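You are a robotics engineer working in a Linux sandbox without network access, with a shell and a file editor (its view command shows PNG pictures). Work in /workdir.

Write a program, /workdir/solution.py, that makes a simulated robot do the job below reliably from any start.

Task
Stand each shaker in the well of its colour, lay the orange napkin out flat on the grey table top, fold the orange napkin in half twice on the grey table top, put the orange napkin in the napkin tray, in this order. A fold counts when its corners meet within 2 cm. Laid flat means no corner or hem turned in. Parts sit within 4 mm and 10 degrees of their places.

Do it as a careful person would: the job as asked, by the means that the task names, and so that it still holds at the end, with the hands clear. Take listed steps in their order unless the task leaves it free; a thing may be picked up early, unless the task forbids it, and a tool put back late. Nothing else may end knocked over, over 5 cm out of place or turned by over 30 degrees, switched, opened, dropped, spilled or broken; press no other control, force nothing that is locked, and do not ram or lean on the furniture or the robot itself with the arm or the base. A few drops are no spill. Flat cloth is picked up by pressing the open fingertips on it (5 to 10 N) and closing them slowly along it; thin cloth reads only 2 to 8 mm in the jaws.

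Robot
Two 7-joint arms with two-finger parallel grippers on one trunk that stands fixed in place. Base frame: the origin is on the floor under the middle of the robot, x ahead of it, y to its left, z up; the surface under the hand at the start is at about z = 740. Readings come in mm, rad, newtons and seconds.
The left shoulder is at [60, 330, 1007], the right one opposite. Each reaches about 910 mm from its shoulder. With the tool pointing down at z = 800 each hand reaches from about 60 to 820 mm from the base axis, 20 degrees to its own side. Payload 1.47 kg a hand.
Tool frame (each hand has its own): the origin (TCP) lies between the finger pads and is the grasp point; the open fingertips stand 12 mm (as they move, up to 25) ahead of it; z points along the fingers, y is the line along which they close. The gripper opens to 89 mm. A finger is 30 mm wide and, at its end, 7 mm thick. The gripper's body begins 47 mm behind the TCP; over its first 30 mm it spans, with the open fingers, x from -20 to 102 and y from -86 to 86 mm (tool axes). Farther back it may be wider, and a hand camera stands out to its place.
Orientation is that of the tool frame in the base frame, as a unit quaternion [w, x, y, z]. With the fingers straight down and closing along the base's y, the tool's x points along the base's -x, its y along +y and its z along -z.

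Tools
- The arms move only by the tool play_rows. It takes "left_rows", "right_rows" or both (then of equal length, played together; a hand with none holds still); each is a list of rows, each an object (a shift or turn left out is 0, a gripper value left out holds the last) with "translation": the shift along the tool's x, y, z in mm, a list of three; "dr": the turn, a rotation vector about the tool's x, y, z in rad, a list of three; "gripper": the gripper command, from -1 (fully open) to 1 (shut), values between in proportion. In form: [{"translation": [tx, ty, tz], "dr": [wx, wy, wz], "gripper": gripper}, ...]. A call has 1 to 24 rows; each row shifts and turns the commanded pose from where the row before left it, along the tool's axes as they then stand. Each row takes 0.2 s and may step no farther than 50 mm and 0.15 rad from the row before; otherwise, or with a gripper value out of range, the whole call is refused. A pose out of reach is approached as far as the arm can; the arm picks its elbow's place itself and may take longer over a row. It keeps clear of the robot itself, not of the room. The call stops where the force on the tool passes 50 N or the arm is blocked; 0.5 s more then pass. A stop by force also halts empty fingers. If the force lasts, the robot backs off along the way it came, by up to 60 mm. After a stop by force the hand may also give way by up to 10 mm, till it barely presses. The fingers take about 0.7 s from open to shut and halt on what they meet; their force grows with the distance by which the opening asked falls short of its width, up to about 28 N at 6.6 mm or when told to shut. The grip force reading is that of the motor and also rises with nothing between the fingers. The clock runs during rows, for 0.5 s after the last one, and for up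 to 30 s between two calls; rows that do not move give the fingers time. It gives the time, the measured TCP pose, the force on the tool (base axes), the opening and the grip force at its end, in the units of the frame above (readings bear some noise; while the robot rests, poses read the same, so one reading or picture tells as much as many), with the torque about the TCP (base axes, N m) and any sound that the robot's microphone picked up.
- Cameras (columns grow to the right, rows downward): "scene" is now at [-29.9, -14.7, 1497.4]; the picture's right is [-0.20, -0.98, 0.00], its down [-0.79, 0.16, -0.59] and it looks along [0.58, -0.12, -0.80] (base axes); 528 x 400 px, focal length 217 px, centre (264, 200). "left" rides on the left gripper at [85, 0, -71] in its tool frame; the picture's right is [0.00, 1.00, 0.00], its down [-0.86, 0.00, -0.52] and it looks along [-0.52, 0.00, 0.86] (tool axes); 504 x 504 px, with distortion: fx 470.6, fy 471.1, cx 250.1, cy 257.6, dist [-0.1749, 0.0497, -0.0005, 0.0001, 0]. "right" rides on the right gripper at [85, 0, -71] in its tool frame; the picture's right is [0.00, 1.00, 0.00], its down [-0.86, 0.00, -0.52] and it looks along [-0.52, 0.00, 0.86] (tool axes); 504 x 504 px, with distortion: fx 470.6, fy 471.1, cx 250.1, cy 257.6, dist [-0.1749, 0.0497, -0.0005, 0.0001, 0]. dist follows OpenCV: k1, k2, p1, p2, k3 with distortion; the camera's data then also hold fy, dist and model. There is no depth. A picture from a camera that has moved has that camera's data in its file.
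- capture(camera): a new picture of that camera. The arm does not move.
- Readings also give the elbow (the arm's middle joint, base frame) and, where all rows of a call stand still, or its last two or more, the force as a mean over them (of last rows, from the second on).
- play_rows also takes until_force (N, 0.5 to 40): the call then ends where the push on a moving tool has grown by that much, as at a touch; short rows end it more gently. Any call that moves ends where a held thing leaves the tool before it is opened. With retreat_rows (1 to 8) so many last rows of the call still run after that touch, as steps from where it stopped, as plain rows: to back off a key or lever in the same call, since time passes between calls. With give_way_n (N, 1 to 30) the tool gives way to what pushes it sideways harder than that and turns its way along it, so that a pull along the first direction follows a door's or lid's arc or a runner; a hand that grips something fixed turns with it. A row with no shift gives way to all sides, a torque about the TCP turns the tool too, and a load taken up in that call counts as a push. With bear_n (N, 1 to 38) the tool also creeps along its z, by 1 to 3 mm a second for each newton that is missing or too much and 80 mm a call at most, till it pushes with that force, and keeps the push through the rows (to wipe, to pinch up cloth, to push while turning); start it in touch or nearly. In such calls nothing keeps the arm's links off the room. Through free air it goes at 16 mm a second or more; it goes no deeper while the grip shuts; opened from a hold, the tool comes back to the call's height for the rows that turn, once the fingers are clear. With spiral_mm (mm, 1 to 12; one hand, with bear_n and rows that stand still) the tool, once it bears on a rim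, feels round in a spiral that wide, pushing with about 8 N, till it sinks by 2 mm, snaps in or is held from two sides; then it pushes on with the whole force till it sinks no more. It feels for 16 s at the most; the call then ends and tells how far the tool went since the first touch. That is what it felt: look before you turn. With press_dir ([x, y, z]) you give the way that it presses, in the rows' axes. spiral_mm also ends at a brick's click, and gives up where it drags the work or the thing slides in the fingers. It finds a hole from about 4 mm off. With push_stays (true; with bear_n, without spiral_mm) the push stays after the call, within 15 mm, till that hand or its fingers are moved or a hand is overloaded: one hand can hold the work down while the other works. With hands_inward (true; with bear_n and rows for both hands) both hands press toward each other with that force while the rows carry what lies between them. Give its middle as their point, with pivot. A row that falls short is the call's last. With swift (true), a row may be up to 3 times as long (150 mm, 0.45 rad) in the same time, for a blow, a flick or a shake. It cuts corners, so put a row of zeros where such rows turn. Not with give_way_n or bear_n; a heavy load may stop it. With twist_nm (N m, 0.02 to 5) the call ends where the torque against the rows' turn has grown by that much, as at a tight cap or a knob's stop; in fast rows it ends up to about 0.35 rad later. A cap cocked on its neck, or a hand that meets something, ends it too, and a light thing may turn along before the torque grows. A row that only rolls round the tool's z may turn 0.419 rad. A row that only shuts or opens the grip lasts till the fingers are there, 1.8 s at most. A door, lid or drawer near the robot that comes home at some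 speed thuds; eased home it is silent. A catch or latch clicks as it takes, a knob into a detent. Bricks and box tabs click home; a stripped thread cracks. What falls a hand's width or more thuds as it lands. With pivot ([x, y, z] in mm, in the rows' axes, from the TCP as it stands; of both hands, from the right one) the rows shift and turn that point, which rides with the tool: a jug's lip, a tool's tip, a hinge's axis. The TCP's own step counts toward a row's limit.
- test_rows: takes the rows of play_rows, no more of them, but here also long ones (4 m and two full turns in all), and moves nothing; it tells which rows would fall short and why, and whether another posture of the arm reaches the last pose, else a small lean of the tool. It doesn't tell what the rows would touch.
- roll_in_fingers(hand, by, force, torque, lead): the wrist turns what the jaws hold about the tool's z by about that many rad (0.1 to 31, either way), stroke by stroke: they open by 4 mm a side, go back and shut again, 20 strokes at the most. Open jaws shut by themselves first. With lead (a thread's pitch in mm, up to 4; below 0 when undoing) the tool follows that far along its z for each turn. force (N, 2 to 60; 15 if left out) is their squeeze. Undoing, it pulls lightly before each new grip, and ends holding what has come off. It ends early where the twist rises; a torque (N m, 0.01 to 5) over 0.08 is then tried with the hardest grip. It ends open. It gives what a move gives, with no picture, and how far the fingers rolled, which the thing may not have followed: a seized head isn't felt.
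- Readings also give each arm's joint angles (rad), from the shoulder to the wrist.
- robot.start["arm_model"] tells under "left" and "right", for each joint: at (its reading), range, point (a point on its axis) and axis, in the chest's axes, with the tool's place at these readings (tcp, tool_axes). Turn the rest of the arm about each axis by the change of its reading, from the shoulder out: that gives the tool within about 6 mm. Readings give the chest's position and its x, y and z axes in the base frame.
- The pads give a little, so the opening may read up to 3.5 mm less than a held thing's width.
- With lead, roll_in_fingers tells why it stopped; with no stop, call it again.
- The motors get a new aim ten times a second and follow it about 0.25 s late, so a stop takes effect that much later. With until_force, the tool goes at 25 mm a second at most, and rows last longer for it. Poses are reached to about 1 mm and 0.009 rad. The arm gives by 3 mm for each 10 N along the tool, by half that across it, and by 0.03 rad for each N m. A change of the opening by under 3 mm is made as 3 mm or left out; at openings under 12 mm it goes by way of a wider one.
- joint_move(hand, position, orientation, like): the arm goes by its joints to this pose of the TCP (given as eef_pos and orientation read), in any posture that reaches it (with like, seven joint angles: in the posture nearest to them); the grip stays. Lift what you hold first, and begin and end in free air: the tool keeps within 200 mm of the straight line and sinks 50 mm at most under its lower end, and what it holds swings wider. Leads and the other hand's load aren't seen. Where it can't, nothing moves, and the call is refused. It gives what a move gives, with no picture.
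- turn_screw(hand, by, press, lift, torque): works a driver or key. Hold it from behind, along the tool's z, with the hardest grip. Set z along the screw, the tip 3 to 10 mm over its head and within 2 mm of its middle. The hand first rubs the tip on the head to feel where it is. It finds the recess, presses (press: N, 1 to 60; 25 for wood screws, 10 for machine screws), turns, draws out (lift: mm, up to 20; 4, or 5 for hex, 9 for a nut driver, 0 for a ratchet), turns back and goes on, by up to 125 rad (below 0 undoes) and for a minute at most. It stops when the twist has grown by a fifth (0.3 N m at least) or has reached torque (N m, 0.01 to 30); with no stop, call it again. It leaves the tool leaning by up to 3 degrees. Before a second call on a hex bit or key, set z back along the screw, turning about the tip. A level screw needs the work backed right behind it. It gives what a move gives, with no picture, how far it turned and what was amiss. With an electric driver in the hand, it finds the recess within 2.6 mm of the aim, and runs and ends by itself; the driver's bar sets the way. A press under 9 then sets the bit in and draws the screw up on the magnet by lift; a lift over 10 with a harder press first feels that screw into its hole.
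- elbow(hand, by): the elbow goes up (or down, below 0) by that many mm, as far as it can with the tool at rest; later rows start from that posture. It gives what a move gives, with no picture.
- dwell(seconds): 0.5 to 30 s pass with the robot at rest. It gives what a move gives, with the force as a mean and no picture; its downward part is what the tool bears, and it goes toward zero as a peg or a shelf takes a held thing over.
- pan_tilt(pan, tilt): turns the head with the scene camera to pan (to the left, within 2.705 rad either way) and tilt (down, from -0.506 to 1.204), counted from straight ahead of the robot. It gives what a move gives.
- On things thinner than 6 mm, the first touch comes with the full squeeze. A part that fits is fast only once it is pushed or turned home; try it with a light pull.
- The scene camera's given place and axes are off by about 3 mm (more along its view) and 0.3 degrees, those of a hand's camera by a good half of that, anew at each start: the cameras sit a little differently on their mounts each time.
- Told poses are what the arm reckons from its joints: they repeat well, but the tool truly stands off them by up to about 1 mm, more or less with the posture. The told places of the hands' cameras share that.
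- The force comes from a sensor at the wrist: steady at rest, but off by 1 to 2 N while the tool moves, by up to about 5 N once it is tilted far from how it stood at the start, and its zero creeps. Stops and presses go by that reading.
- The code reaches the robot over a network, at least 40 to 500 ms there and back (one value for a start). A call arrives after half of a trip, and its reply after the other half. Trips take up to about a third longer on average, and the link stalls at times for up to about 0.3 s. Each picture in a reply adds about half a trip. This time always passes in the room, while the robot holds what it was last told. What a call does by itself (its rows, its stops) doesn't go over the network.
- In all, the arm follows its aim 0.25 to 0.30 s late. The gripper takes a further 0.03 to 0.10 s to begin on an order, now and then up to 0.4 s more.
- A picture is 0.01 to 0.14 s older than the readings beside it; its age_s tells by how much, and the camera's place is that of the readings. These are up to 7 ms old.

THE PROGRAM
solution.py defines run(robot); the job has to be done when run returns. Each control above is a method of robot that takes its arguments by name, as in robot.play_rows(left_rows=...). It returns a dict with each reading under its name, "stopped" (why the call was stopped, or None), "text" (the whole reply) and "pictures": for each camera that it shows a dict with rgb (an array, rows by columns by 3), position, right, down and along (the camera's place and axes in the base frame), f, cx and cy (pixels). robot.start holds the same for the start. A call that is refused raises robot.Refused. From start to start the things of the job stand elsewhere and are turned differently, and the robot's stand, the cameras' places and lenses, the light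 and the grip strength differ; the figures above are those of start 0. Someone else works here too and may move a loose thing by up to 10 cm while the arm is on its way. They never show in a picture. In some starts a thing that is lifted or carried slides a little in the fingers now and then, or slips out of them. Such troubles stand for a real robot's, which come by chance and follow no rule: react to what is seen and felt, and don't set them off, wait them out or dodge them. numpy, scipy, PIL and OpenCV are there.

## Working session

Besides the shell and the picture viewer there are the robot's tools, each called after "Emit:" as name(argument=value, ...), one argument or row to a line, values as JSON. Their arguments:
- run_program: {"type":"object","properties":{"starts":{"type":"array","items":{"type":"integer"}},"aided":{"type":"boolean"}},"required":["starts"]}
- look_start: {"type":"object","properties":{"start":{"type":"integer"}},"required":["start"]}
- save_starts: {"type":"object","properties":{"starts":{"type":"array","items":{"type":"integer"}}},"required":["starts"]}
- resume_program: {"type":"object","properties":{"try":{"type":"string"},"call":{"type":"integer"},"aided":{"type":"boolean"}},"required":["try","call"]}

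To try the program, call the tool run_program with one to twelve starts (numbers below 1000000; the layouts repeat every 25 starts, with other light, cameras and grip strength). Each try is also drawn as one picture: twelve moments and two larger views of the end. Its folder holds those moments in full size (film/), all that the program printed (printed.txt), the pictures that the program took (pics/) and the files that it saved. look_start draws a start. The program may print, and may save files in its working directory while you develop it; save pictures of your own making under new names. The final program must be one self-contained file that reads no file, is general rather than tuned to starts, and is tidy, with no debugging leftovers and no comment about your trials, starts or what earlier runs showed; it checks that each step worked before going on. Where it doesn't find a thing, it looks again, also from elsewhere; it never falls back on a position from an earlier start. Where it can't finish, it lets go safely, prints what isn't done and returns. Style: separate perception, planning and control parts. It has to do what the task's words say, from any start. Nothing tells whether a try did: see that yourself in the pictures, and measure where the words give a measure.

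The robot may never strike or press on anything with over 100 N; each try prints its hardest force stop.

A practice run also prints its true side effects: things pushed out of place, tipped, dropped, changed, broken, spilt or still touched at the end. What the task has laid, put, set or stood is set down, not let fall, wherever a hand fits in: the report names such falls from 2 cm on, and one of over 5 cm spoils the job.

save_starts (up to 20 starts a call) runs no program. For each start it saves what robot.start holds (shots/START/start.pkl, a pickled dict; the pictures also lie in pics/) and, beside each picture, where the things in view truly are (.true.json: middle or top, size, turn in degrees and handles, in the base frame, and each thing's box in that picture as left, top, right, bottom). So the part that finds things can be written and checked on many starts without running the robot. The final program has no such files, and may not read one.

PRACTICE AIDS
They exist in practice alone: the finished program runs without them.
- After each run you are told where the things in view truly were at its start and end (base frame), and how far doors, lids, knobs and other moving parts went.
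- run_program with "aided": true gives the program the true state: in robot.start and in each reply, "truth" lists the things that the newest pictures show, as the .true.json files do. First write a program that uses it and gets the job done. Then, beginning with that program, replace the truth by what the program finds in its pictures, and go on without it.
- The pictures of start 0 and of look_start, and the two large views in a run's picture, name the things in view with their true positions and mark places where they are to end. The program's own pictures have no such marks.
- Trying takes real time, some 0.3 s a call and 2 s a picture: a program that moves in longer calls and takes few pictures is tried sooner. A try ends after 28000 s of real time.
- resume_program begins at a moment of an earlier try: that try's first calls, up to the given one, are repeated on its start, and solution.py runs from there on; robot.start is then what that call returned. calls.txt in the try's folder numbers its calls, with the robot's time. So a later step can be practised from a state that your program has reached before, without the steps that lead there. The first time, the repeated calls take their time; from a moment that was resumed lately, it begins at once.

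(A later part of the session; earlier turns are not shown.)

```bash
cd /workdir; cat src/e_clothplan.py
```

```text
# ---- napkin ------------------------------------------------------------------------------------------

TIP_PINCHES = {"all layers": (-6.0, 40.0), "deeper": (-6.0, 48.0), "top layer": (10.0, 56.0)}   # both fingers' way in from the tip
SURE_PAIR = 4.5                     # up to this doubt, two corners are taken at once
FLAT_GAPS = (6.0, 7.5, 9.5)         # by how much a corner may stay short, after so many strokes
FLAT_HEIGHT = 10.0                  # and how high it may stand
BEND_WAY = ((28, 28), (55, 50), (90, 52), (120, 30), (128, 4))   # of a tip that is bent back: depth and height
FOLD_INSET = 17.0                   # a pinch on the first fold's line lies this far from the hem
FOLD_GAP = 40.0
FOLD_HANG = 122.0                   # the length by which the halves hang under the fingertips
SWEEP_LEAD = 6.0                    # the outer finger of a sweep starts this far beyond the cloth
HEM_DEPTH = 46.0                    # and the inner one stands this far inside
CORNER_DEPTHS = (27.0, 31.0, 35.0, 40.0)    # in turn; the deeper a pinch on the closed corner, the more it draws the top layer
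LAYER = 0.85                        # the cloth's thickness under a fingertip
FLIP_RISE = ((-0.88, 0.42, 0.0), (-0.5, 0.8, 0.0), (0.05, 0.95, 0.0), (0.6, 0.62, -0.25))
FLIP_FALL = ((0.92, 0.35, 0.25), (1.11, 0.0, 0.5))   # place and height in radii about the fold's line, and the lean
TRAY_WAY = ((0, 12), (10, 16), (50, 34), (110, 50), (170, 50), (232, 44), (255, 16))   # distance before the end, fingertips' height
TRAY_CHECKS = (232, 170, 110)       # there the hand is turned so that the napkin trails in line


def is_spread(napkin):
    """Whether the napkin lies open, but for flaws at its corners."""
    return napkin.quad.lengths.min() > 0.9 * NAPKIN_SIDE and napkin.spread > 0.9 and napkin.corner_gaps().max() < 32.0


def wavy_corners(napkin, slack):
    """For each corner of the open napkin, whether a hem near it is dented or gathered by more than the slack."""
    gathered = napkin.quad.lengths < NAPKIN_SIDE - 1.5 * slack
    return (napkin.dents() > slack) | gathered | np.roll(gathered, 1)


def is_folded(napkin, folds, slack):
    """Whether the napkin's outline is the rectangle that so many folds give, to within about this slack."""
    wanted = NAPKIN_SIDE * np.array([0.5, 0.5, 1 / folds, 1 / folds])
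    return (np.abs(np.sort(napkin.quad.lengths) - wanted).max() < slack and napkin.corner_gaps().max() < 1.3 * slack
            and napkin.dents().max() < slack)


def is_smooth(napkin, folds):
    """Whether the top layer of the folded napkin lies down and out to its corners."""
    return napkin.rumpling() < (350.0, 1300.0)[folds - 1]


def overhang(world, napkin):
    """How far the napkin reaches beyond the tray's outside."""
    return world.tray.distance(napkin.outline).max()


def laying_way(length, drag):
    """The fingertips' way, as (distance before the end, height), that lays hanging cloth down with its hem trailing.

    The hem meets the table at a shallow angle and is dragged on, so that it cannot tuck under.
    """
    run = np.array([0.0, 0.33, 0.6, 0.79, 0.93, 1.0]) * length + np.array([0.0, 0.65, 0.85, 0.93, 1.0, 1.0]) * drag
    heights = np.array([1.0, 0.87, 0.65, 0.43, 0.2, 0.0]) * length
    return [(run[-1] + 38.0, length + 15.0), *zip(run[-1] - run, heights)]


@dataclass
class Stroke:
    """Pressed on the cloth, the fingers' middle slides from start to end while their opening changes."""
    start: np.ndarray
    end: np.ndarray
    yaw: float
    gaps: tuple
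    lean: tuple = (0.0, 0.0)    # of the tool's back end, as a vector of the plan

    @property
    def frame(self):
        return leaned(tool_frame(self.yaw), self.lean, norm(self.lean))

    def reverse(self):
        return replace(self, start=self.end, end=self.start, gaps=self.gaps[::-1])


def edge_pinch(edge, outward, yaw, depths, layers, drawing=False):
    """A pinch between two depths inside an edge; the outer finger comes to the inner, or both move if it is drawing.

    An outer finger that starts beyond the edge runs on the table and pushes all layers before it.
    """
    gap, middle = depths[1] - depths[0], edge - np.mean(depths) * outward
    lean = (layers * LAYER / gap if depths[0] < 0 else 0.0) * outward
    return Stroke(middle, middle if drawing else edge - depths[1] * outward, yaw, (gap, 0.0), lean)


def smoothing_stroke(corner, outward, yaw, gap):
    """The inner finger holds the cloth down behind a tip that is turned in, while the outer one strokes it out."""
    depth = float(np.clip(2.0 * gap + 22.0, 46.0, 84.0))
    inner, gaps = corner - depth * outward, (12.0, depth + 2.0)
    return Stroke(inner + gaps[0] / 2 * outward, inner + gaps[1] / 2 * outward, yaw, gaps, -0.02 * outward)


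def unrolling_stroke(corner, outward, yaw, gap):
    """The shut fingers draw the cloth inward, over a tip that is tucked under it."""
    return Stroke(corner - (gap + 9.0) * outward, corner - (3.0 * gap + 25.0) * outward, yaw, (0.0, 0.0))


def reaching_pose(hand, xy, height, frame):
    """A fingertip pose, leaned toward the shoulder as far as the arm's reach asks for."""
    for lean in np.arange(0.0, 0.7, 0.04):
        pose = fingertip_pose(xy, height, leaned(frame, SHOULDERS[hand][:2] - xy, lean))
        if reach_margin(hand, *pose) > 18.0:
            break
    return pose


def pinch_cost(world, hand, point, yaw):
    position, frame = fingertip_pose(point, world.floor(point), tool_frame(yaw))
    room = max(SURVEY_GRID.read(world.bare, point), -world.tray.distance(point))
    if abs(wrap(yaw - outward_yaw(hand, point))) > 2.6 or room < 6.0:
        return math.inf
    return pose_cost(world, hand, position, frame, 46.0, (), 100.0) + max(0.0, 24.0 - room) / 2.0


def best_pinch(world, point, direction):
    """The hand and the yaw for a pinch here that closes along this direction: (cost, hand, yaw)."""
    yaws = {hand: closing_yaw(direction, outward_yaw(hand, point)) for hand in HANDS}
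    return min((pinch_cost(world, hand, point, yaw) - SIDES[hand] * point[1] / 200.0, hand, yaw)
               for hand, yaw in yaws.items())


def square_of(area):
    return Quad(np.array([area.point(*NAPKIN_SIDE / 2 * np.array(signs)) for signs in ((-1, 1), (-1, -1), (1, -1), (1, 1))]))


def corner_pinch(world, quad, k):
    """The cost, the hand and the yaw for work on a corner of the flat napkin."""
    return best_pinch(world, quad.corners[k] - 21.0 * quad.diagonal(k), quad.diagonal(k))


def plan_work_area(world):
    """The bare place within easy reach of both hands on which the napkin is spread."""
    centres = Grid((330, -300), (600, 300), 8.0).xy.reshape(-1, 2)
    patch = Grid.around((0, 0), NAPKIN_SIDE / 2, NAPKIN_SIDE / 14).xy.reshape(-1, 2)
    options = []
    for yaw in np.radians(np.arange(-30, 31, 10)):
        points = centres[:, None] + patch @ np.array([heading(yaw), left_of(heading(yaw))])
        room = SURVEY_GRID.read(world.bare, points).min(-1)
        landing = points + 50.0 * heading(yaw)      # the hem first meets the table this far beyond
        elbow_room = np.min([world.stand.distance(landing), world.tray.distance(landing) + 10.0, world.tray.distance(points) - 10.0], (0, 2))
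        costs = np.linalg.norm(centres - (410, 0), axis=1) / 12 + 20 * abs(yaw) - np.minimum(room, 36.0) - np.minimum(elbow_room, 45.0) / 3
        options += [(cost, Slab(centre, float(yaw), (NAPKIN_SIDE, NAPKIN_SIDE), TABLE_Z)) for cost, centre in zip(costs[room > -15.0], centres[room > -15.0])]
    if not options:
        raise Trouble("there is no room on the table to spread the napkin")
    options = sorted(options, key=lambda option: option[0])[:40]
    return min(options, key=lambda option: option[0] + sum(min(corner_pinch(world, square_of(option[1]), k)[0], 12.0) for k in range(4)))[1]


def tray_diagonal(tray, direction):
    """Of the four directions along the tray's diagonals, the one nearest to a given one."""
    return heading(azimuth(direction) + wrap(tray.yaw + math.pi / 4 - azimuth(direction), math.pi / 2))


def plan_stand_retreat(world):
    """A shift of the stand that takes it out of the napkin's way over the work area and into the tray; None if none is due."""
    area, tray = world.work_area, world.tray
    ahead = tray_diagonal(tray, tray.centre - area.centre)
    lane = Slab(tray.centre - 130.0 * ahead, azimuth(ahead), (260.0, NAPKIN_SIDE / math.sqrt(2)), TABLE_Z)
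    needed = np.vstack([area.moved(50.0 * heading(area.yaw), 0.0).outline(), lane.outline()])

    def gain(shift):
        return min(world.stand.moved(shift, 0.0).distance(needed).min(), 50.0) - norm(shift) / 8.0

    if gain(np.zeros(2)) > -5.0:
        return None
    shifts = sorted(Grid((-40, -140), (140, 140), 10.0).xy.reshape(-1, 2), key=gain, reverse=True)
    return next((shift for shift in shifts if gain(shift) > gain(np.zeros(2)) + 5.0
                 and stand_has_room(world, shift, 0.0) and plan_stand_grip(world, shift, 0.0)), None)


@dataclass
class TouchUp:
    """Work on one corner of the open napkin, which is turned in by this gap."""
    kind: str               # "stroke" it outward, "bend" it back or "unroll" it from under the cloth
    corner: int
    gap: float


def plan_touch_ups(world, napkin, gaps, heights):
    """What is due at the corners that are turned in, curled up or wavy; None if one of them does not yield."""
    due = []
    for k, (gap, height, wavy) in enumerate(zip(gaps, heights, wavy_corners(napkin, 6.5))):
        done = [job.kind for job in world.touch_ups if job.corner == k]
        if height > FLAT_HEIGHT + 2.0 * done.count("bend") and gap < 16.0 and done.count("bend") < 2:
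            due.append(TouchUp("bend", k, gap))
        elif gap > FLAT_GAPS[min(done.count("stroke"), 2)]:
            if "unroll" in done or done.count("stroke") > 3:
                return None
            if done[-2:] == ["stroke", "stroke"]:
                return [TouchUp("unroll", k, gap)]
            due.append(TouchUp("stroke", k, gap))
        elif wavy and not done:
            due.append(TouchUp("stroke", k, 30.0))
    return due


def plan_slide(world, napkin, goal):
    """A hand and its stroke that draw the napkin toward a place by its leading edge, or None."""
    shift = goal - napkin.centre
    shift, offsets = shift * min(1.0, 110.0 / norm(shift)), napkin.outline - napkin.centre
    lead = offsets @ unit(shift) - 0.4 * np.abs(offsets @ left_of(unit(shift)))
    start = napkin.outline[lead.argmax()] - 18.0 * unit(offsets[lead.argmax()])
    cost, hand, yaw = best_pinch(world, start, shift)
    if cost + pinch_cost(world, hand, start + shift, yaw) == math.inf:
        return None
    return hand, Stroke(start, start + shift, yaw, (0.0, 0.0))


def corner_point(corner):
    return corner.tip - np.mean(TIP_PINCHES["all layers"]) * corner.outward


@dataclass
class Spread:
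    """How the hands hang the napkin from two corners; the first hand in corners grips first."""
    corners: dict
    yaws: dict              # of each hand as it pinches
    laid_yaws: dict         # and as it lays the cloth down
    lead: float             # +1: the held hem ends as the far one; -1: as the near one
    doubt: float            # that these are two neighbouring corners of the cloth


def laid_outward(area, hand, lead):
    """The direction in which a hand's corner points once the napkin lies in the work area."""
    return unit(area.point(lead, SIDES[hand]) - area.centre)


def aside_pose(point, frame, other):
    """The pose in which a hand that has pinched here leaves room for a pinch at the other point."""
    away, span = unit(point - other), norm(point - other)
    lean = np.interp(span, (150.0, 260.0), (0.55, 0.0))
    return fingertip_pose(point + np.clip(118.0 - span, 0.0, 40.0) * away, 10.0, leaned(frame, away, lean))


def hands_apart(points, yaws):
    """The room between the first hand, shut and moved aside, and the second, open and upright."""
    first, second = points
    poses = ((aside_pose(points[first], tool_frame(yaws[first]), points[second]), 0.0),
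             (fingertip_pose(points[second], 0.0, tool_frame(yaws[second])), 44.0))
    clouds = [position + gripper_points(gap) @ frame.T for (position, frame), gap in poses]
    return float(KDTree(clouds[0]).query(clouds[1])[0].min())


def spread_options(world, corners, lead, doubt):
    """The ways in which these hands can take these corners, each with its cost."""
    area = world.work_area
    points = {hand: corner_point(corner) for hand, corner in corners.items()}
    points = dict(sorted(points.items(), key=lambda item: -norm(item[1] - SHOULDERS[item[0]][:2])))
    turn = wrap(area.yaw + math.pi / 2 - azimuth(points["left"] - points["right"]))
    if abs(turn) > 1.95:
        return
    twists = {hand: wrap(azimuth(laid_outward(area, hand, lead)) - azimuth(corners[hand].outward) - turn) for hand in HANDS}
    for flips in product((0.0, math.pi), repeat=2):
        laid = {hand: closing_yaw(laid_outward(area, hand, lead), flip) for hand, flip in zip(HANDS, flips)}
        yaws = {hand: laid[hand] - turn - twists[hand] for hand in HANDS}
        cost = 1.0 * turn ** 2 + 0.6 * lead + 0.5 * sum(twist ** 2 for twist in twists.values())
        for hand in HANDS:
            swings = (wrap(laid[hand] - outward_yaw(hand, area.centre)), wrap(yaws[hand] - outward_yaw(hand, points[hand])))
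            cost += 0.15 * pinch_cost(world, hand, points[hand], yaws[hand]) + 0.15 * wrap(laid[hand]) ** 2
            if abs(swings[0]) > 2.6 or abs(swings[0] - turn - twists[hand] - swings[1]) > math.pi:
                cost = math.inf
        if cost < math.inf:
            room = hands_apart(points, yaws)
            if room > 12.0:
                yield cost + 20.0 / room + doubt, Spread({hand: corners[hand] for hand in points}, yaws, laid, lead, doubt)


def pair_doubt(world, napkin, first, second):
    """How unlikely it is that the napkin opens when hung from a corner and one that follows it on the outline.

    The two ends of a long bundle will do as a last resort: hung from them, it bares its other corners.
    """
    hem, span = napkin.hem_between(first, second), norm(second.tip - first.tip)
    share = len(hem) / NAPKIN_SIDE
    if span < 110.0 or first.doubt + second.doubt > 1.4:
        return math.inf
    doubt = sum(4.0 * corner.doubt + max(0.0, 45.0 - corner.bared) / 12.0 + 4.0 * max(0.0, world.leads_to_creases(corner.outward))
                + 1.5 * any(norm(corner.tip - point) < 60.0 for point in world.tried) for corner in (first, second))
    if span > NAPKIN_SIDE + 12.0 or share > 1.2:
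        return doubt + 5.0 if span > 250.0 and napkin.spread < 0.6 else math.inf
    passed = [corner for corner in napkin.corners if 0 < len(napkin.hem_between(first, corner)) < len(hem)]
    doubt += 20.0 * max(0.0, share - 1.04) + sum(3.0 * corner.sharpness ** 4 for corner in passed)
    if napkin.spread > 0.65:
        doubt += np.abs((hem - first.tip) @ left_of(unit(second.tip - first.tip))).max() / 10.0 + max(0.0, 0.92 - share) * 15.0
    return doubt


def plan_spread(world, napkin):
    """The best way to hang the napkin from two corners, or None."""
    best_cost, best = 18.0, None
    for first, second in permutations(napkin.corners, 2):
        doubt = pair_doubt(world, napkin, first, second) + world.chance.uniform(0.0, min(world.hangs, 3) / 2)
        for lead, taken in ((-1.0, {"left": first, "right": second}), (1.0, {"left": second, "right": first})):
            for cost, spread in spread_options(world, taken, lead, doubt) if doubt < best_cost else ():
                if cost < best_cost:
                    best_cost, best = cost, spread
    return best


@dataclass
class Fold:
    """The hands pinch the line of a fold, lift it and lay it down ahead of the two trailing halves."""
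    pinches: dict
    lead: np.ndarray        # the side of the line on which the lower half lies, before it is lifted
    end: np.ndarray         # where the line's middle is laid down
    turn: float             # by which it turns on the way
    lean: float             # of the tools along their way, at its end


def plan_first_fold(world, quad):
    """Both hands take the ends of the line across the flat napkin, and lay it down away from the robot; or None."""
    area = world.work_area
    quad = quad.facing(-heading(area.yaw))
    a, b, c, d = quad.corners
    ends = {"left": (a + d) / 2, "right": (b + c) / 2}
    across = unit(ends["left"] - ends["right"])
    points = {hand: end - SIDES[hand] * FOLD_INSET * across for hand, end in ends.items()}
    pinches = {hand: Stroke(point, point, azimuth(SIDES[hand] * across), (FOLD_GAP, 0.0)) for hand, point in points.items()}
    if any(pinch_cost(world, hand, pinch.start, pinch.yaw) == math.inf for hand, pinch in pinches.items()):
        return None
    lead = -left_of(across)
    return Fold(pinches, lead, area.point(55.0), wrap(area.yaw - azimuth(lead)), 0.6)


@dataclass
class Flip:
    """One hand takes one end of the folded strip and turns it over onto the other."""
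    hand: str
    pinch: Stroke
    strip: Quad             # its side 0 is the end that is taken

    @property
    def ahead(self):
        return unit(self.strip.sides[1] - self.strip.sides[3])

    @property
    def radius(self):
        return (self.strip.centre - self.pinch.end) @ self.ahead + 4.0

    def pose(self, place, height, lean):
        return reaching_pose(self.hand, self.strip.centre + place * self.radius * self.ahead, max(height * self.radius, 14.0),
                             leaned(tool_frame(self.pinch.yaw), self.ahead, lean))

    def correction(self, shift):
        """How to move the landing for a seen shift of the other end; sideways, the slanted view is off by a few mm."""
        sideways = shift @ left_of(self.ahead)
        return at_height(shift - np.clip(sideways, -6.0, 6.0) * left_of(self.ahead), 0.0)

    def leaving(self):
        """Poses and openings by which the lower finger stays while the upper lets the hem spring open, and strokes it down."""
        landing, frame = self.pose(*FLIP_FALL[-1])
        upward = frame[:, 1] * np.sign(frame[2, 1])
        way = [(3.0 * k, k, 11.0 * k) for k in range(1, 6)] + [(66.0, 10.0, 55.0), (76.0, 46.0, 55.0)]
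        return [(landing + at_height(on * self.ahead, rise) + gap / 2 * upward + (tip_length(0.0) - tip_length(gap)) * frame[:, 2], frame, gap)
                for on, rise, gap in way]


def plan_second_fold(world, quad):
    """The flip that leaves the new crease toward the tray, else the other; or None."""
    along = unit(quad.sides[np.argmax(quad.lengths)])
    for outward in sorted((along, -along), key=lambda way: way @ (quad.centre - world.tray.centre)):
        strip = quad.facing(outward)
        outward, edge = unit(strip.sides[3] - strip.sides[1]), strip.corners[:2].mean(0)
        for hand in sorted(HANDS, key=lambda hand: -SIDES[hand] * strip.centre[1]):
            pinch = edge_pinch(edge, outward, closing_yaw(outward, outward_yaw(hand, strip.centre)), (-SWEEP_LEAD, HEM_DEPTH), 2)
            if all(pinch_cost(world, hand, point, pinch.yaw) < math.inf for point in (pinch.start, 2 * strip.centre - pinch.start)):
                return Flip(hand, pinch, strip)
    return None


def plan_hem_press(world, quad):
    """The hand and its outward stroke at the open end of the hem that the second fold has brought on top; or None."""
    quad = quad.facing(-world.creases[1])
    corner, other = sorted(quad.corners[:2], key=lambda corner: corner @ world.creases[0])
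    outward = -left_of(unit(quad.sides[0]))
    inner, gaps = corner + 30.0 * unit(other - corner) - 44.0 * outward, (12.0, 37.0)
    cost, hand, yaw = best_pinch(world, inner + 20.0 * outward, outward)
    stroke = Stroke(inner + gaps[0] / 2 * outward, inner + gaps[1] / 2 * outward, yaw, gaps, -0.02 * outward)
    return (hand, stroke) if cost < math.inf else None


@dataclass
class Tow:
    """One hand draws the folded napkin sideways onto the tray's diagonal, and then along it over the rim."""
    hand: str
    pinch: Stroke
    end: np.ndarray
    ahead: np.ndarray
    run: float              # the fingertips meet the diagonal this far before their end

    @property
    def stations(self):
        return [self.run] + [before for before, _ in TRAY_WAY[::-1] if before < self.run]

    def pose(self, before, twist):
        return reaching_pose(self.hand, self.end - before * self.ahead, np.interp(before, *zip(*TRAY_WAY)),
                             tool_frame(closing_yaw(self.ahead, self.pinch.yaw) + twist))


def plan_tow(world, napkin):
    """The way into the tray, or None. All layers hang together at the closed corner alone, so it leads."""
    tray, quad = world.tray, napkin.quad
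    outward = max(map(quad.diagonal, range(4)), key=world.leads_to_creases)
    ahead = tray_diagonal(tray, outward)
    run, least = max((tray.centre - quad.centre) @ ahead, 0.0), TRAY_WAY[-1][0]

    def room(run):
        way = np.vstack([np.linspace(end, tray.centre - run * ahead, 8) for end in (quad.centre, tray.centre - least * ahead)])
        return min(SURVEY_GRID.read(world.bare, way).min(), 100.0) + run / 100

    if tray.distance(quad.centre) > 0:
        run = max(np.arange(least, max(run, least) + 1, 10.0), key=room)
    tip = quad.centre + ((napkin.outline - quad.centre) @ outward).max() * outward
    depth = CORNER_DEPTHS[min(world.misses, len(CORNER_DEPTHS) - 1)]
    for hand in sorted(HANDS, key=lambda hand: -SIDES[hand] * (quad.centre + tray.centre)[1]):
        pinch = edge_pinch(tip, outward, closing_yaw(outward, outward_yaw(hand, tray.centre)), (-SWEEP_LEAD, depth), 4)
        if pinch_cost(world, hand, pinch.start, pinch.yaw) < math.inf:
            return Tow(hand, pinch, tray.centre + (norm(pinch.end - quad.centre) + 6.0) * ahead, ahead, run)
    return None


def plan_draw(world, napkin):
    """A hand, a tip of the napkin by which it can draw it out, and the yaw of its pinch; or None."""
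    options = []
    for tip in napkin.corners + [napkin.blunt_corner(index) for index in range(0, len(napkin.outline), 30)]:
        cost, hand, yaw = best_pinch(world, corner_point(tip), tip.outward)
        cost = 0.2 * cost + 2.0 * tip.doubt - min(tip.bared, 45.0) / 45.0 + 2.0 * world.leads_to_creases(tip.outward)
        options.append((cost + world.chance.uniform(0.0, 1.0), hand, tip, yaw))
    cost, *draw = min(options, key=lambda option: option[0])
    return draw if cost < math.inf else None
```

```bash
cd /workdir; cat src/i_run.py; cat exp/e90.py; cat exp/r1.py; cat exp/dbg.py; cat build.sh; cat ed.py
```

```text
# ---- the whole job -----------------------------------------------------------------------------------

JOB = (     # each step: its round, how to let go after trouble, the most rounds it may take, and what it does
    (shaker_round, free_hands, 24, "stand each shaker in its well"),
    (room_round, free_hands, 6, "make room for the napkin"),
    (napkin_round, let_go, 60, "lay the napkin flat, fold it twice and put it in the tray"),
    (shaker_round, free_hands, 24, "see that the stand is in its place and the shakers in their wells"),
)


def persist(arms, world, do_round, recover, rounds):
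    """Repeat a round of looking and acting till it finds its step done. Returns whether it did."""
    for _ in range(rounds):
        try:
            if do_round(arms, world):
                return True
        except Exception as trouble:    # a refused call or an unreadable picture is met like any other trouble
            print(f"Trying again: {trouble}")
            with suppress(Trouble, arms.robot.Refused):
                recover(arms, world)
    return False


def run(robot):
    arms, world = Arms(robot), World()
    for hand in HANDS:
        arms.swing(hand, *REST[hand])
    for number, (do_round, recover, rounds, _) in enumerate(JOB):
        if not persist(arms, world, do_round, recover, rounds):
            print("Not done: " + "; ".join(step[-1] for step in JOB[number:]))
            break
    with suppress(Trouble, robot.Refused):
        arms.rest()
def skew_of(quad):
    q = quad.facing(heading(math.pi))
    a, b, c, d = q.corners
    return norm(a - c) - norm(b - d)
def squaring(world, quad, pull):
    k = int(np.linalg.norm(quad.corners[:2] - quad.corners[2:], axis=1).argmin())
    strokes = {}
    for hand, k in zip(HANDS, sorted((k, k + 2), key=lambda k: -quad.corners[k][1])):
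        start = quad.corners[k] - 34.0 * quad.diagonal(k)
        strokes[hand] = Stroke(start, start + pull * quad.diagonal(k), closing_yaw(quad.diagonal(k), outward_yaw(hand, start)), (0.0, 0.0))
    return strokes
def run(robot):
    try:
        arms, world = Arms(robot), World()
        survey(arms, world); world.work_area = plan_work_area(world)
        for pull in (9, 16, 24):
            napkin = view_napkin(arms, world); print('SKEW', skew_of(napkin.quad), napkin.quad.corners.tolist())
            if skew_of(napkin.quad) > -2: break
            strokes = squaring(world, napkin.quad, pull)
            come_down(arms, world, napkin, strokes)
            arms.rub(strokes, 6.0); snap(arms, 'left', 'pulled')
            arms.lift(25.0, *HANDS)
        napkin = view_napkin(arms, world); print('SKEW', skew_of(napkin.quad))
        fold_further(arms, world)
        view_napkin(arms, world)
        fold_further(arms, world)
        view_napkin(arms, world)
    except BaseException as t:
        print('TROUBLE', traceback.format_exc()[-700:])
def low_look(arms, world, quad):
    k = min(range(4), key=lambda k: world.leads_to_creases(quad.diagonal(k)))
    out, corner = quad.diagonal(k), quad.corners[k]
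    pose = camera_pose(at_height(corner - 230.0 * out, TABLE_Z + 105.0), azimuth(-out), -0.45)
    costs = sorted((pose_cost(world, hand, *pose, FULL_GAP, (), 100.0), hand) for hand in HANDS)
    print('low look', corner, out, costs)
    if costs[0][0] < math.inf:
        hand = costs[0][1]
        arms.make_way(other_hand(hand), corner)
        arms.travel({hand: pose}, FULL_GAP)
        picture = arms.look(hand)
        close = Napkin(picture, Grid.around(corner + 30 * out, 110, 0.7), TABLE_Z)
        off = close.outline - corner
        print('   PROTRUSION %.1f' % (off[np.abs(off @ left_of(out)) < 22.0] @ out).max(), picture.place); tr(arms, 'low')
_pt0 = plan_tow
def plan_tow(world, napkin):
    if not world.floor(napkin.centre) and not world.misses:
        try: low_look(_ARMS[0], world, napkin.quad)
        except Exception as e: print('low look failed', e)
    return _pt0(world, napkin)
_run0 = run
def run(robot):
    try:
        if robot.start['t'] < 1:
            return _run0(robot)
        arms, world = Arms(robot), World()
        survey(arms, world)
        persist(arms, world, *JOB[1][:3])
        print('done', persist(arms, world, *JOB[2][:3]))
        arms.rest()
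    except BaseException as t:
        print('TROUBLE', traceback.format_exc()[-700:])


import functools, inspect, traceback
_ARMS = [None]
CAP = 1100
class Cap(BaseException): pass
import sys
def print(*a):
    if sys.exc_info()[0] not in (None, Trouble, Cap) and str(a[0]).startswith('Trying'): a = a + ('UNEXPECTED', traceback.format_exc()[-900:])
    with open('log.txt', 'a') as f:
        f.write(('%6.1f ' % _ARMS[0].readings['t'] if _ARMS[0] else '') + ' '.join(str(x) for x in a) + '\n')
def dsave(name, im):
    im = np.asarray(im)
    if im.dtype != np.uint8:
        im = (np.clip(im, 0, 1) * 255).astype(np.uint8)
    if im.ndim == 3:
        im = im[..., ::-1]
    cv2.imwrite(name, im[::-1, ::-1])
np.set_printoptions(suppress=True, precision=1, linewidth=250, legacy='1.25')
def tr(arms, label=''):
    for t in arms.readings.get('truth') or []:
        if t['name'] == 'orange napkin':
            c = np.array(t['own_corners'])
            D = lambda i, j: int(round(norm(c[i] - c[j])))
            print('   TRUTH', label, c.astype(int).tolist(), t.get('lies_open'), t.get('top_z'), 'sides', [D(k, (k + 1) % 4) for k in range(4)], 'diag', D(0, 2), D(1, 3))
            return c
def st(arms, label):
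    print(label, arms.readings.get('stopped'), *[(h[0], arms.position(h), arms.gap(h), arms.force(h)) for h in HANDS])
def draw(n, name, s=1.0):
    im=(np.clip(n.colours,0,1)*255).astype(np.uint8)[::-1,::-1,::-1].copy()
    def px(p):
        c=(np.array(p[:2])-n.grid.low)/n.grid.step
        return int(round((n.grid.shape[1]-1-c[1])*s)),int(round((n.grid.shape[0]-1-c[0])*s))
    for p in n.outline[::4]: cv2.circle(im,px(p),0,(255,255,0),-1)
    for p in n.quad.corners: cv2.circle(im,px(p),2,(255,0,0),-1)
    for c in n.corners:
        cv2.line(im,px(c.tip+4*c.outward),px(c.tip+15*c.outward),(0,255,0) if c.sharpness>.4 else (0,0,255),1)
        cv2.putText(im,'%d'%(math.exp(-c.doubt)*100),px(c.tip+22*c.outward+[0,8]),0,0.4,(0,0,0),1)
    r0, c0 = np.array(px(n.outline.max(0) + 45))[::-1].clip(0); r1, c1 = np.array(px(n.outline.min(0) - 45))[::-1]
    im = im[r0:r1, c0:c1].copy()
    cv2.putText(im, name[:-4], (2, 12), 0, 0.45, (255, 0, 0), 1)
    cv2.imwrite(name, im)
_init0 = Arms.__init__
def _init(self, robot):
    _init0(self, robot); _ARMS[0] = self; self.calls = 0; self.t0 = robot.start['t']
Arms.__init__ = _init
_take0 = Arms._take
def _take(self, reply):
    self.calls += 1
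    if reply.get('t', 0) > self.t0 + CAP: raise Cap()
    s = reply.get('stopped')
    r = _take0(self, reply)
    if s and 'changed by as much' not in s: print('   STOPPED', s[:200])
    if 'short' in reply.get('text', ''): print('   SHORT', [l[:260] for l in reply['text'].split('\n') if 'short' in l])
    return r
Arms._take = _take
_n0 = Napkin.__init__
def _n(self, *a, **k):
    _n0(self, *a, **k)
    who = inspect.stack()[1].function
    name = 'n%04d%s.png' % (_ARMS[0].readings['t'], '' if who == 'view_napkin' else 'c' if who != '<listcomp>' else 'lr'[int(self.eye[1] < self.centre[1])] + 'c')
    draw(self, name)
    print('  ', name, 'area %.3f' % self.spread, 'cut' if self.cut_off else '', 'len', self.quad.lengths, 'gaps', self.corner_gaps(), 'dents', self.dents(), 'rum %d' % self.rumpling(), 'mid', self.quad.centre,
          [(c.tip.round().astype(int).tolist(), round(c.doubt, 2)) for c in self.corners if c.doubt < .8])
    if inspect.stack()[1].function == 'view_napkin': tr(_ARMS[0])
Napkin.__init__ = _n
def _trace(name, result=False):
    f = globals().get(name)
    if f is None: return
    @functools.wraps(f)
    def g(*a, **k):
        if not result: print('>', name, 'call', _ARMS[0].calls, [x for x in a if isinstance(x, (str, int, float, TouchUp))])
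        r = f(*a, **k)
        if result: print('=', name, str(r).replace('\n', '')[:420])
        return r
    globals()[name] = g
for _f in 'bring_home slide_stand stand_up put_aside hang_and_lay take_corner touch_up bend_back slide_napkin draw_out let_go make_fold flip_over press_hem put_in_tray'.split(): _trace(_f)
for _f in 'survey find_tray plan_work_area plan_stand_retreat plan_spread pull_taut without_camera_error corner_shift corner_flaws plan_touch_ups hem_crossing trailing_angle'.split(): _trace(_f, True)
_rub0 = Arms.rub
def _rub(self, strokes, force):
    _rub0(self, strokes, force)
    print('   rub', *[(h[0], s.gaps, self.position(h), self.gap(h), self.force(h)) for h, s in strokes.items()])
Arms.rub = _rub
_cc0 = Arms.carry_cloth
def _cc(self, waypoints, pace):
    try: _cc0(self, waypoints, pace)
    finally: print('   carry', *[(h[0], self.position(h) - p[0], self.gap(h)) for h, p in waypoints[-1].items()])
Arms.carry_cloth = _cc
import os
RUN = int(os.path.basename(os.getcwd())[:3]) if os.path.basename(os.getcwd())[:3].isdigit() else 0
def snap(arms, hand, label):
    arms.look(hand); print(label, 'gap', arms.gap(hand)); tr(arms, label)
_ta0 = trailing_angle
def trailing_angle(picture, pinch, ahead):
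    r = _ta0(picture, pinch, ahead); c = tr(_ARMS[0], 'tow %s' % pinch)
    if c is not None: print('   true angle %.2f' % wrap(azimuth(pinch - c.mean(0)[:2]) - azimuth(ahead)))
    return r
_take2 = Arms._take
def _take(self, reply):
    r = _take2(self, reply)
    who = [f.function for f in inspect.stack(0)[1:9] if f.function not in ('_take', 'g', '<listcomp>', '_rub', '_cc')][:3]
    if 'look' not in who[:1]:
        with open('joints.txt', 'a') as f:
            f.write('%6.1f %-42s' % (self.readings['t'], '<'.join(who)) + ' | '.join(' '.join('%5.2f' % q for q in self.readings[h + '_joint angles']) + ' %4.0f %4.0f %4.0f' % tuple(self.position(h)) for h in HANDS) + '\n')
    return r
Arms._take = _take
_take1 = Arms._take
def _take(self, reply):
    r = _take1(self, reply)
    if 'short' in reply.get('text', ''):
        for h in HANDS:
            if h + ' hand out' in reply['text']: print('      ', h, np.round(self.readings[h + '_joint angles'], 2).tolist(), self.position(h), 'z', np.round(self.pose(h)[1][:, 2], 2).tolist(), 'margin %.0f' % reach_margin(h, *self.pose(h)))
    return r
Arms._take = _take
for _f in 'find_lying lying_cap'.split(): _trace(_f, True)
def _tp(name):
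    f = globals()[name]
    def g(*a):
        r = f(*a); print('=', name, r and (r.hand, r.width, r.poses[0][0], r.poses[-1][0])); return r
    globals()[name] = g
_tp('plan_relay'); _tp('plan_stand_up')
_sw0 = Arms.swing
def _sw(self, hand, position, frame):
    _sw0(self, hand, position, frame)
    if norm((self.position(hand) - position)[:2]) > 5 or self.is_wound_up(hand): print('   SWING', hand, 'refused' if norm((self.position(hand) - position)[:2]) > 5 else 'wound', self.position(hand), position, np.round(self.readings[hand + '_joint angles'], 1).tolist())
Arms.swing = _sw
#!/bin/bash
cd /workdir; cat src/[a-y]_*.py "$@" > solution.py; python3 -m py_compile solution.py; date
def sub(p, a, b, n=1):
    s=open(p).read(); assert s.count(a)>=1, (p,a); open(p,'w').write(s.replace(a,b) if n==0 else s.replace(a,b,n))
def between(p, a, b, new):
    s=open(p).read(); i=s.index(a); j=s.index(b,i) if b else len(s); open(p,'w').write(s[:i]+new+s[j:])
H,B,C,D,E,F,G,K=['/workdir/src/'+n for n in 'a_head.py b_percep.py c_napkin.py d_plan.py e_clothplan.py f_control.py g_shakers.py h_cloth.py'.split()]
```

```bash
cd /workdir; cat src/a_head.py src/f_control.py
```

```text
"""Stand the shakers in their wells, spread the napkin, fold it twice and lay it in the tray.

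Lengths are in mm, angles in rad, forces in N; places are in the base frame unless named otherwise.
The file has five parts: geometry, perception, planning, control and the job's steps.
"""
import copy
import math
from contextlib import suppress
from dataclasses import dataclass, field, replace
from functools import lru_cache
from itertools import permutations, product, zip_longest

import cv2
import numpy as np
from scipy import ndimage
from scipy.optimize import linear_sum_assignment
from scipy.spatial import KDTree
from scipy.spatial.transform import Rotation

HANDS = ("left", "right")
TABLE_Z, TABLE_DEPTH = 740.0, 718.0

COLOURS = ("red", "yellow", "green", "black", "blue")   # the wells' order along the stand
SHAKER_RADIUS, SHAKER_HEIGHT = 18.0, 64.0
CAP_HOLE_CIRCLE = 8.0                                   # radius on which six of a cap's seven holes lie
FILLING_SIZE, FILLING_OFFSET = (50.0, 34.0), 5.0        # the filling's middle lies this far toward the foot
STAND_SIZE = (288.0, 60.0)
STAND_TOP = TABLE_Z + 22.0
WELL_PITCH, WELL_RADIUS, RING_RADIUS = 56.0, 19.0, 25.3
WELL_FLOOR = TABLE_Z + 8.0
TRAY_SIZE, TRAY_WALL = (196.0, 196.0), 8.0
TRAY_RIM, TRAY_FLOOR = TABLE_Z + 24.0, TABLE_Z + 5.0
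NAPKIN_SIDE = 273.0

FULL_GAP = 89.0
CAMERA_IN_TOOL = np.array([85.0, 0.0, -71.0])
CAMERA_PITCH = 0.546                                    # at this tilt of the tool its camera looks straight down
UP = np.array([0.0, 0.0, 1.0])


class Trouble(Exception):
    """A step did not work out as planned."""


# ======================================================================================================
# Geometry
# ======================================================================================================

def norm(v):
    return float(np.linalg.norm(v))


def unit(v):
    v = np.asarray(v, float)
    return v / (np.linalg.norm(v) + 1e-12)


def heading(angle):
    return np.array([math.cos(angle), math.sin(angle)])


def azimuth(v):
    return math.atan2(v[1], v[0])


def left_of(v):
    return np.array([-v[1], v[0]])


def wrap(angle, period=2 * math.pi):
    return (angle + period / 2) % period - period / 2


def at_height(xy, z):
    """Points of the plan, given a height."""
    xy = np.asarray(xy, float)[..., :2]
    return np.concatenate([xy, np.full(xy.shape[:-1] + (1,), float(z))], axis=-1)


def turn_matrix(vector):
    return Rotation.from_rotvec(vector).as_matrix()


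def turn_vector(matrix):
    return Rotation.from_matrix(matrix).as_rotvec()


def tool_frame(yaw, tilt=0.0):
    """Tool axes with the fingers down and the camera's side toward yaw; tilt swings the tips toward yaw."""
    out = at_height(heading(yaw), 0.0)
    z = out * math.sin(tilt) - UP * math.cos(tilt)
    x = out * math.cos(tilt) + UP * math.sin(tilt)
    return np.column_stack([x, np.cross(z, x), z])


def leaned(frame, toward, angle):
    """The frame with the tool's back end leaned toward a direction of the plan."""
    return turn_matrix(angle * at_height(left_of(unit(toward)), 0.0)) @ frame


def closing_yaw(direction, near):
    """Of the two yaws at which the fingers close along this direction, the one nearest to a given yaw."""
    return near + wrap(azimuth(direction) + math.pi / 2 - near, math.pi)


def fingertip_pose(xy, height, frame):
    """The tool pose that has the shut fingers' tips at this height over the table."""
    return at_height(xy, TABLE_Z + height) - tip_length(0.0) * frame[:, 2], frame


def camera_pose(place, yaw=0.0, tilt=CAMERA_PITCH):
    """The tool pose that brings the hand's camera to this place."""
    frame = tool_frame(yaw, tilt)
    return np.asarray(place, float) - frame @ CAMERA_IN_TOOL, frame


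def tip_length(gap):
    """How far the fingertips stand ahead of the TCP; the fingers swing on links."""
    return math.sqrt(61.6 ** 2 - (gap / 2 - 6.0) ** 2) - 36.1


def gripper_boxes(gap):
    """The gripper as boxes (low corner, high corner) in the tool frame; the fingers' boxes come first."""
    tip, inner = tip_length(gap), gap / 2
    elbow_y, elbow_z = np.interp(gap, [0, 44, 89], [54, 73, 87]), np.interp(gap, [0, 44, 89], [-35, -46, -64])
    half = [((-16, inner, tip - 9), (16, inner + 7.5, tip)),
            ((-16, inner, tip - 40), (16, inner + 14.5, tip - 8)),
            ((-16, inner + 1, -50), (16, inner + 17, tip - 40)),
            ((-16, max(inner - 10, 0), -50), (16, inner + 1, tip - 50))]
    for share in (0.33, 0.66, 1.0):
        y = inner + 17 + share * (elbow_y - inner - 17)
        z = tip - 44 + (share - 0.33) * (elbow_z - tip + 44)
        half.append(((-9, y - 16, z - 22), (9, y, z)))
    boxes = []
    for low, high in half:
        boxes += [(low, high), ((low[0], -high[1], low[2]), (high[0], -low[1], high[2]))]
    boxes += [((-26, -53, -100), (26, 53, -47)), ((-38, -50, -250), (38, 50, -100)),
              ((-58, -16, -121), (-30, 16, -79)), ((72, -14, -101), (109, 14, -64))]
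    return [(np.array(low, float), np.array(high, float)) for low, high in boxes]


@dataclass
class Slab:
    """An upright box on the table, such as the stand or the tray."""
    centre: np.ndarray
    yaw: float
    size: tuple
    top: float

    def point(self, along, across=0.0):
        axis = heading(self.yaw)
        return self.centre + along * axis + across * left_of(axis)

    def outline(self):
        """Points all round its edge."""
        shares = np.linspace(-0.5, 0.5, 17)
        return np.array([self.point(*np.multiply(pair, self.size)) for share in shares for end in (-0.5, 0.5)
                         for pair in ((share, end), (end, share))])

    def moved(self, shift, turn):
        return replace(self, centre=self.centre + shift, yaw=self.yaw + turn)

    def distance(self, xy):
        """Signed distance in the plan from the outline."""
        axis = heading(self.yaw)
        offset = np.asarray(xy)[..., :2] - self.centre
        over = np.abs(np.stack([offset @ axis, offset @ left_of(axis)], -1)) - np.array(self.size) / 2
        return np.linalg.norm(np.maximum(over, 0), axis=-1) + np.minimum(over.max(-1), 0)


@dataclass
class Quad:
    """A four-sided outline in the plan; its corners run anticlockwise, side k from corner k to corner k + 1."""
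    corners: np.ndarray

    @property
    def centre(self):
        return self.corners.mean(0)

    @property
    def sides(self):
        return np.roll(self.corners, -1, 0) - self.corners

    @property
    def lengths(self):
        return np.linalg.norm(self.sides, axis=1)

    def facing(self, direction):
        """The same outline, numbered so that side 0 is the one that faces this direction."""
        first = np.argmax([-left_of(unit(side)) @ direction for side in self.sides])
        return Quad(np.roll(self.corners, -first, 0))

    def diagonal(self, k):
        """The direction in which corner k points."""
        return unit(self.corners[k] - self.corners[k - 2])


def well_of(stand, colour):
    return stand.point((COLOURS.index(colour) - 2) * WELL_PITCH)


class Grid:
    """A raster over the plan; rows run along x and columns along y."""

    def __init__(self, low, high, step):
        self.low, self.step = np.array(low, float), float(step)
        axes = [np.arange(a, b + step / 2, step) for a, b in zip(low, high)]
        self.xy = np.stack(np.meshgrid(*axes, indexing="ij"), -1)
        self.shape = self.xy.shape[:2]

    @classmethod
    def around(cls, centre, half, step):
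        return cls(np.asarray(centre)[:2] - half, np.asarray(centre)[:2] + half, step)

    def place(self, cells):
        return self.low + np.asarray(cells, float) * self.step

    def read(self, layer, xy, order=1):
        """The layer's values at points of the plan; zero outside the raster."""
        cells = (np.asarray(xy, float)[..., :2] - self.low) / self.step
        values = ndimage.map_coordinates(layer.astype(np.float32), cells.reshape(-1, 2).T, order=order)
        return values.reshape(cells.shape[:-1])


# ======================================================================================================
# Control
# ======================================================================================================

EASY_POSTURE = [0.0, 0.0, 0.0, 1.8, 0.0, 1.3, 0.0]      # elbow up, wrist in the middle of its range
SWING_Z = TRAVEL_Z + 60.0                               # a move by the joints may sink on its way
REST = {"left": camera_pose((400, 400, 1230)), "right": camera_pose((400, -400, 1230))}


@dataclass
class Step:
    """A waypoint of one hand; what is None stays as it is. It takes at least so many rows."""
    position: np.ndarray = None
    frame: np.ndarray = None
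    gap: float = None
    rows: int = 1


class Arms:
    """The robot's hands and cameras, moved in terms of base-frame poses."""

    def __init__(self, robot):
        self.robot = robot
        self.readings = dict(robot.start)
        self.tints = {}

    def _take(self, reply):
        self.readings.update(reply)
        return reply

    def pose(self, hand):
        w, x, y, z = self.readings[hand + "_orientation"]
        return np.array(self.readings[hand + "_eef_pos"], float), Rotation.from_quat([x, y, z, w]).as_matrix()

    def position(self, hand):
        return self.pose(hand)[0]

    def gap(self, hand):
        return self.readings[hand + "_finger_gap"]

    def force(self, hand):
        return np.array(self.readings[hand + "_contact_force"], float)

    def look(self, camera):
        """A new picture, with the camera's colour cast taken out."""
        data = self._take(self.robot.capture(camera=camera))["pictures"][camera]
        picture = Picture(data, self.pose(camera), self.gap(camera)) if camera in HANDS else Picture(data)
        if camera not in self.tints:
            self.tints[camera] = picture.table_tint().astype(np.float32)
        picture.rgb /= self.tints[camera]
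        return picture

    def _rows(self, ways, pace):
        """Rows for each hand's list of steps; the hands reach their n-th steps together."""
        poses = {hand: self.pose(hand) for hand in ways}
        rows = {hand: [] for hand in ways}
        for steps in zip_longest(*ways.values(), fillvalue=Step()):
            legs, count = {}, 1
            for hand, step in zip(ways, steps):
                position, frame = poses[hand]
                shift = np.zeros(3) if step.position is None else step.position - position
                turn = np.zeros(3) if step.frame is None else turn_vector(frame.T @ step.frame)
                legs[hand] = (frame, shift, turn, step.gap)
                poses[hand] = (position + shift, frame @ turn_matrix(turn))
                count = max(count, step.rows, math.ceil(norm(shift) / pace), math.ceil(norm(turn) / 0.14))
            for hand, (frame, shift, turn, gap) in legs.items():
                for k in range(count):
                    row = {"translation": ((frame @ turn_matrix(turn * k / count)).T @ shift / count).tolist(),
                           "dr": (turn / count).tolist()}
                    if gap is not None:
                        row["gripper"] = float(np.clip(1 - 2 * gap / FULL_GAP, -1, 1))
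                    rows[hand].append(row)
        return rows

    def move(self, ways, pace=48.0, **options):
        """Play {hand: [Step, ...]} at up to pace mm a row. Returns why it was stopped, or None."""
        rows = self._rows(ways, pace)
        for first in range(0, len(next(iter(rows.values()))), 24):
            batch = {hand + "_rows": rows[hand][first:first + 24] for hand in rows}
            stopped = self._take(self.robot.play_rows(**batch, **options))["stopped"]
            if stopped:
                return stopped
        return None

    def is_at(self, hand, position, frame, within=5.0):
        now, axes = self.pose(hand)
        return norm(now - position) < within and norm(turn_vector(axes.T @ frame)) < 0.06

    def can_reach(self, hand, position, frame):
        """Whether the arm gets there from its present posture."""
        now, axes = self.pose(hand)
        row = {"translation": (axes.T @ (position - now)).tolist(), "dr": turn_vector(axes.T @ frame).tolist()}
        return "fall short" not in self.robot.test_rows(**{hand + "_rows": [row]})["text"]

    def is_wound_up(self, hand):
        """Whether the joints that roll the upper arm and the forearm are far from their middles."""
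        return np.abs(self.readings[hand + "_joint angles"])[[0, 2, 4]].max() > 1.7

    def swing(self, hand, position, frame):
        """Go by the joints into an easy posture at this pose, or above it if it is low; where that is refused, stay."""
        if self.position(hand)[2] < SWING_Z - 10.0:
            self.move({hand: [Step(at_height(self.position(hand), SWING_Z))]})
        x, y, z, w = Rotation.from_matrix(frame).as_quat().tolist()
        with suppress(self.robot.Refused):
            self._take(self.robot.joint_move(hand=hand, position=at_height(position, max(position[2], SWING_Z)).tolist(),
                                             orientation=[w, x, y, z], like=EASY_POSTURE))

    def glide(self, goals, gap):
        """Take hands by rows up to the height of travel, across and down to {hand: (position, frame)}."""
        self.move({hand: [Step(at_height(self.position(hand), max(self.position(hand)[2], TRAVEL_Z))),
                          Step(at_height(position, max(position[2], TRAVEL_Z)), frame, gap), Step(position)]
                   for hand, (position, frame) in goals.items()})

    def travel(self, goals, gap=None, descent=0.0):
        """Take empty hands to {hand: (position, frame)} over the things on the table, able to descend so far from there.

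        Long ways go by the joints, since rows wind an arm up where its elbow passes over its shoulder.
        """
        for hand in sorted(goals, key=lambda hand: SIDES[hand] * (self.position(hand) - goals[hand][0])[1]):
            if norm(goals[hand][0] - self.position(hand)) > 200.0 or self.is_wound_up(hand):
                self.swing(hand, *goals[hand])
        if not all(self.is_at(hand, *goal) and (gap is None or abs(self.gap(hand) - gap) < 3.0) for hand, goal in goals.items()):
            self.glide(goals, gap)
        for hand, (position, frame) in goals.items():
            if not self.is_at(hand, position, frame) or descent and not self.can_reach(hand, position - descent * UP, frame):
                self.swing(hand, position, frame)
                self.glide({hand: (position, frame)}, gap)
                if not self.is_at(hand, position, frame):
                    raise Trouble(f"the {hand} hand fell short of {np.round(position)}")

    def rest(self, *hands):
        away = {hand: REST[hand] for hand in hands or HANDS if not self.is_at(hand, *REST[hand])}
        if away:
            self.travel(away, FULL_GAP)

    def settle(self, hand, position, frame):
        """Come to rest at a pose, as exactly as the arm allows."""
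        for _ in range(3):
            self.move({hand: [Step(position, frame), Step(rows=2)]}, pace=25.0)
            if norm(self.position(hand) - position) < 0.35:
                break

    def feel_down(self, hand, z, force):
        """Go down to this height, or till the hand meets something. Returns whether it did."""
        return bool(self.move({hand: [Step(at_height(self.position(hand), z))]}, pace=4.0, until_force=force))

    def set_gap(self, gap, *hands):
        self.move({hand: [Step(gap=gap)] for hand in hands})

    def down_in_tool(self, hand):
        return (self.pose(hand)[1].T @ -UP).tolist()

    def fingertips(self, hand):
        position, frame = self.pose(hand)
        return position + tip_length(self.gap(hand)) * frame[:, 2]

    def yaw(self, hand):
        return azimuth(self.pose(hand)[1][:, 0])

    def make_way(self, hand, xy):
        """Rest this hand well to its side of a place where the other is going to work."""
        position, frame = REST[hand]
        goal = np.array([position[0], SIDES[hand] * max(abs(position[1]), SIDES[hand] * xy[1] + 280.0), position[2]])
        if not self.is_at(hand, goal, frame):
            self.travel({hand: (goal, frame)}, FULL_GAP)

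    def hover(self, strokes):
        """Bring the fingers over their strokes, where their cameras see the cloth below."""
        self.travel({hand: (at_height(stroke.start, TRAVEL_Z), stroke.frame) for hand, stroke in strokes.items()},
                    max(stroke.gaps[0] for stroke in strokes.values()), TRAVEL_Z - TABLE_Z - 20.0)

    def touch_down(self, strokes, floor=0.0):
        """Lower the fingertips onto the cloth where their strokes start."""
        poses = {hand: fingertip_pose(stroke.start, floor + 12.0, stroke.frame) for hand, stroke in strokes.items()}
        self.move({hand: [Step(position + 16 * UP, frame, strokes[hand].gaps[0]), Step(position, rows=2)]
                   for hand, (position, frame) in poses.items()})
        for hand, pose in poses.items():
            if not self.is_at(hand, *pose):
                raise Trouble(f"the {hand} hand does not get down to the cloth")
            self.feel_down(hand, TABLE_Z + 10.0, 3.0)

    def rub(self, strokes, force):
        """Run the strokes slowly, with the fingertips pressed down by this force."""
        count = math.ceil(max(max(abs(s.gaps[1] - s.gaps[0]), norm(s.end - s.start)) for s in strokes.values()) / 6.5)
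        ways = {hand: [Step(rows=4)] for hand in strokes}
        for (hand, stroke), share in product(strokes.items(), np.linspace(0, 1, count + 1)[1:]):
            gap = np.interp(share, (0, 1), stroke.gaps)
            # Opening fingers draw back, so the hand follows them down. A row that only works the grip
            # would last till the fingers stand still, hence the slight rise.
            rise = 0.02 * count * share - max(tip_length(stroke.gaps[0]) - tip_length(gap), 0.0)
            ways[hand].append(Step(self.position(hand) + at_height(share * (stroke.end - stroke.start), rise), gap=gap))
        self.move({hand: way + [Step(rows=4)] for hand, way in ways.items()}, bear_n=force, press_dir=self.down_in_tool(next(iter(strokes))))

    def holds(self, hand, width):
        return abs(self.gap(hand) - width) < 5.0

    def is_gripping(self, hand):
        return self.gap(hand) > 20.0 and self.readings[hand + "_grasp_force"] > 8.0

    def holds_cloth(self, hand, least=0.3):
        return least < self.gap(hand) < 16.0

    def carry_cloth(self, waypoints, pace):
        """Take the cloth through a list of {hand: (position, frame)}; the hands must arrive with it."""
        stopped = self.move({hand: [Step(*waypoint[hand]) for waypoint in waypoints] for hand in waypoints[0]}, pace)
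        for hand, pose in waypoints[-1].items():
            if not self.holds_cloth(hand):
                raise Trouble(f"the napkin has slipped from the {hand} hand")
        for hand, pose in waypoints[-1].items():
            if not self.is_at(hand, *pose, within=14.0):
                raise Trouble(f"the {hand} hand has fallen short with the napkin: {stopped}")

    def lift(self, height, *hands):
        self.move({hand: [Step(self.position(hand) + height * UP)] for hand in hands}, pace=15.0)
```

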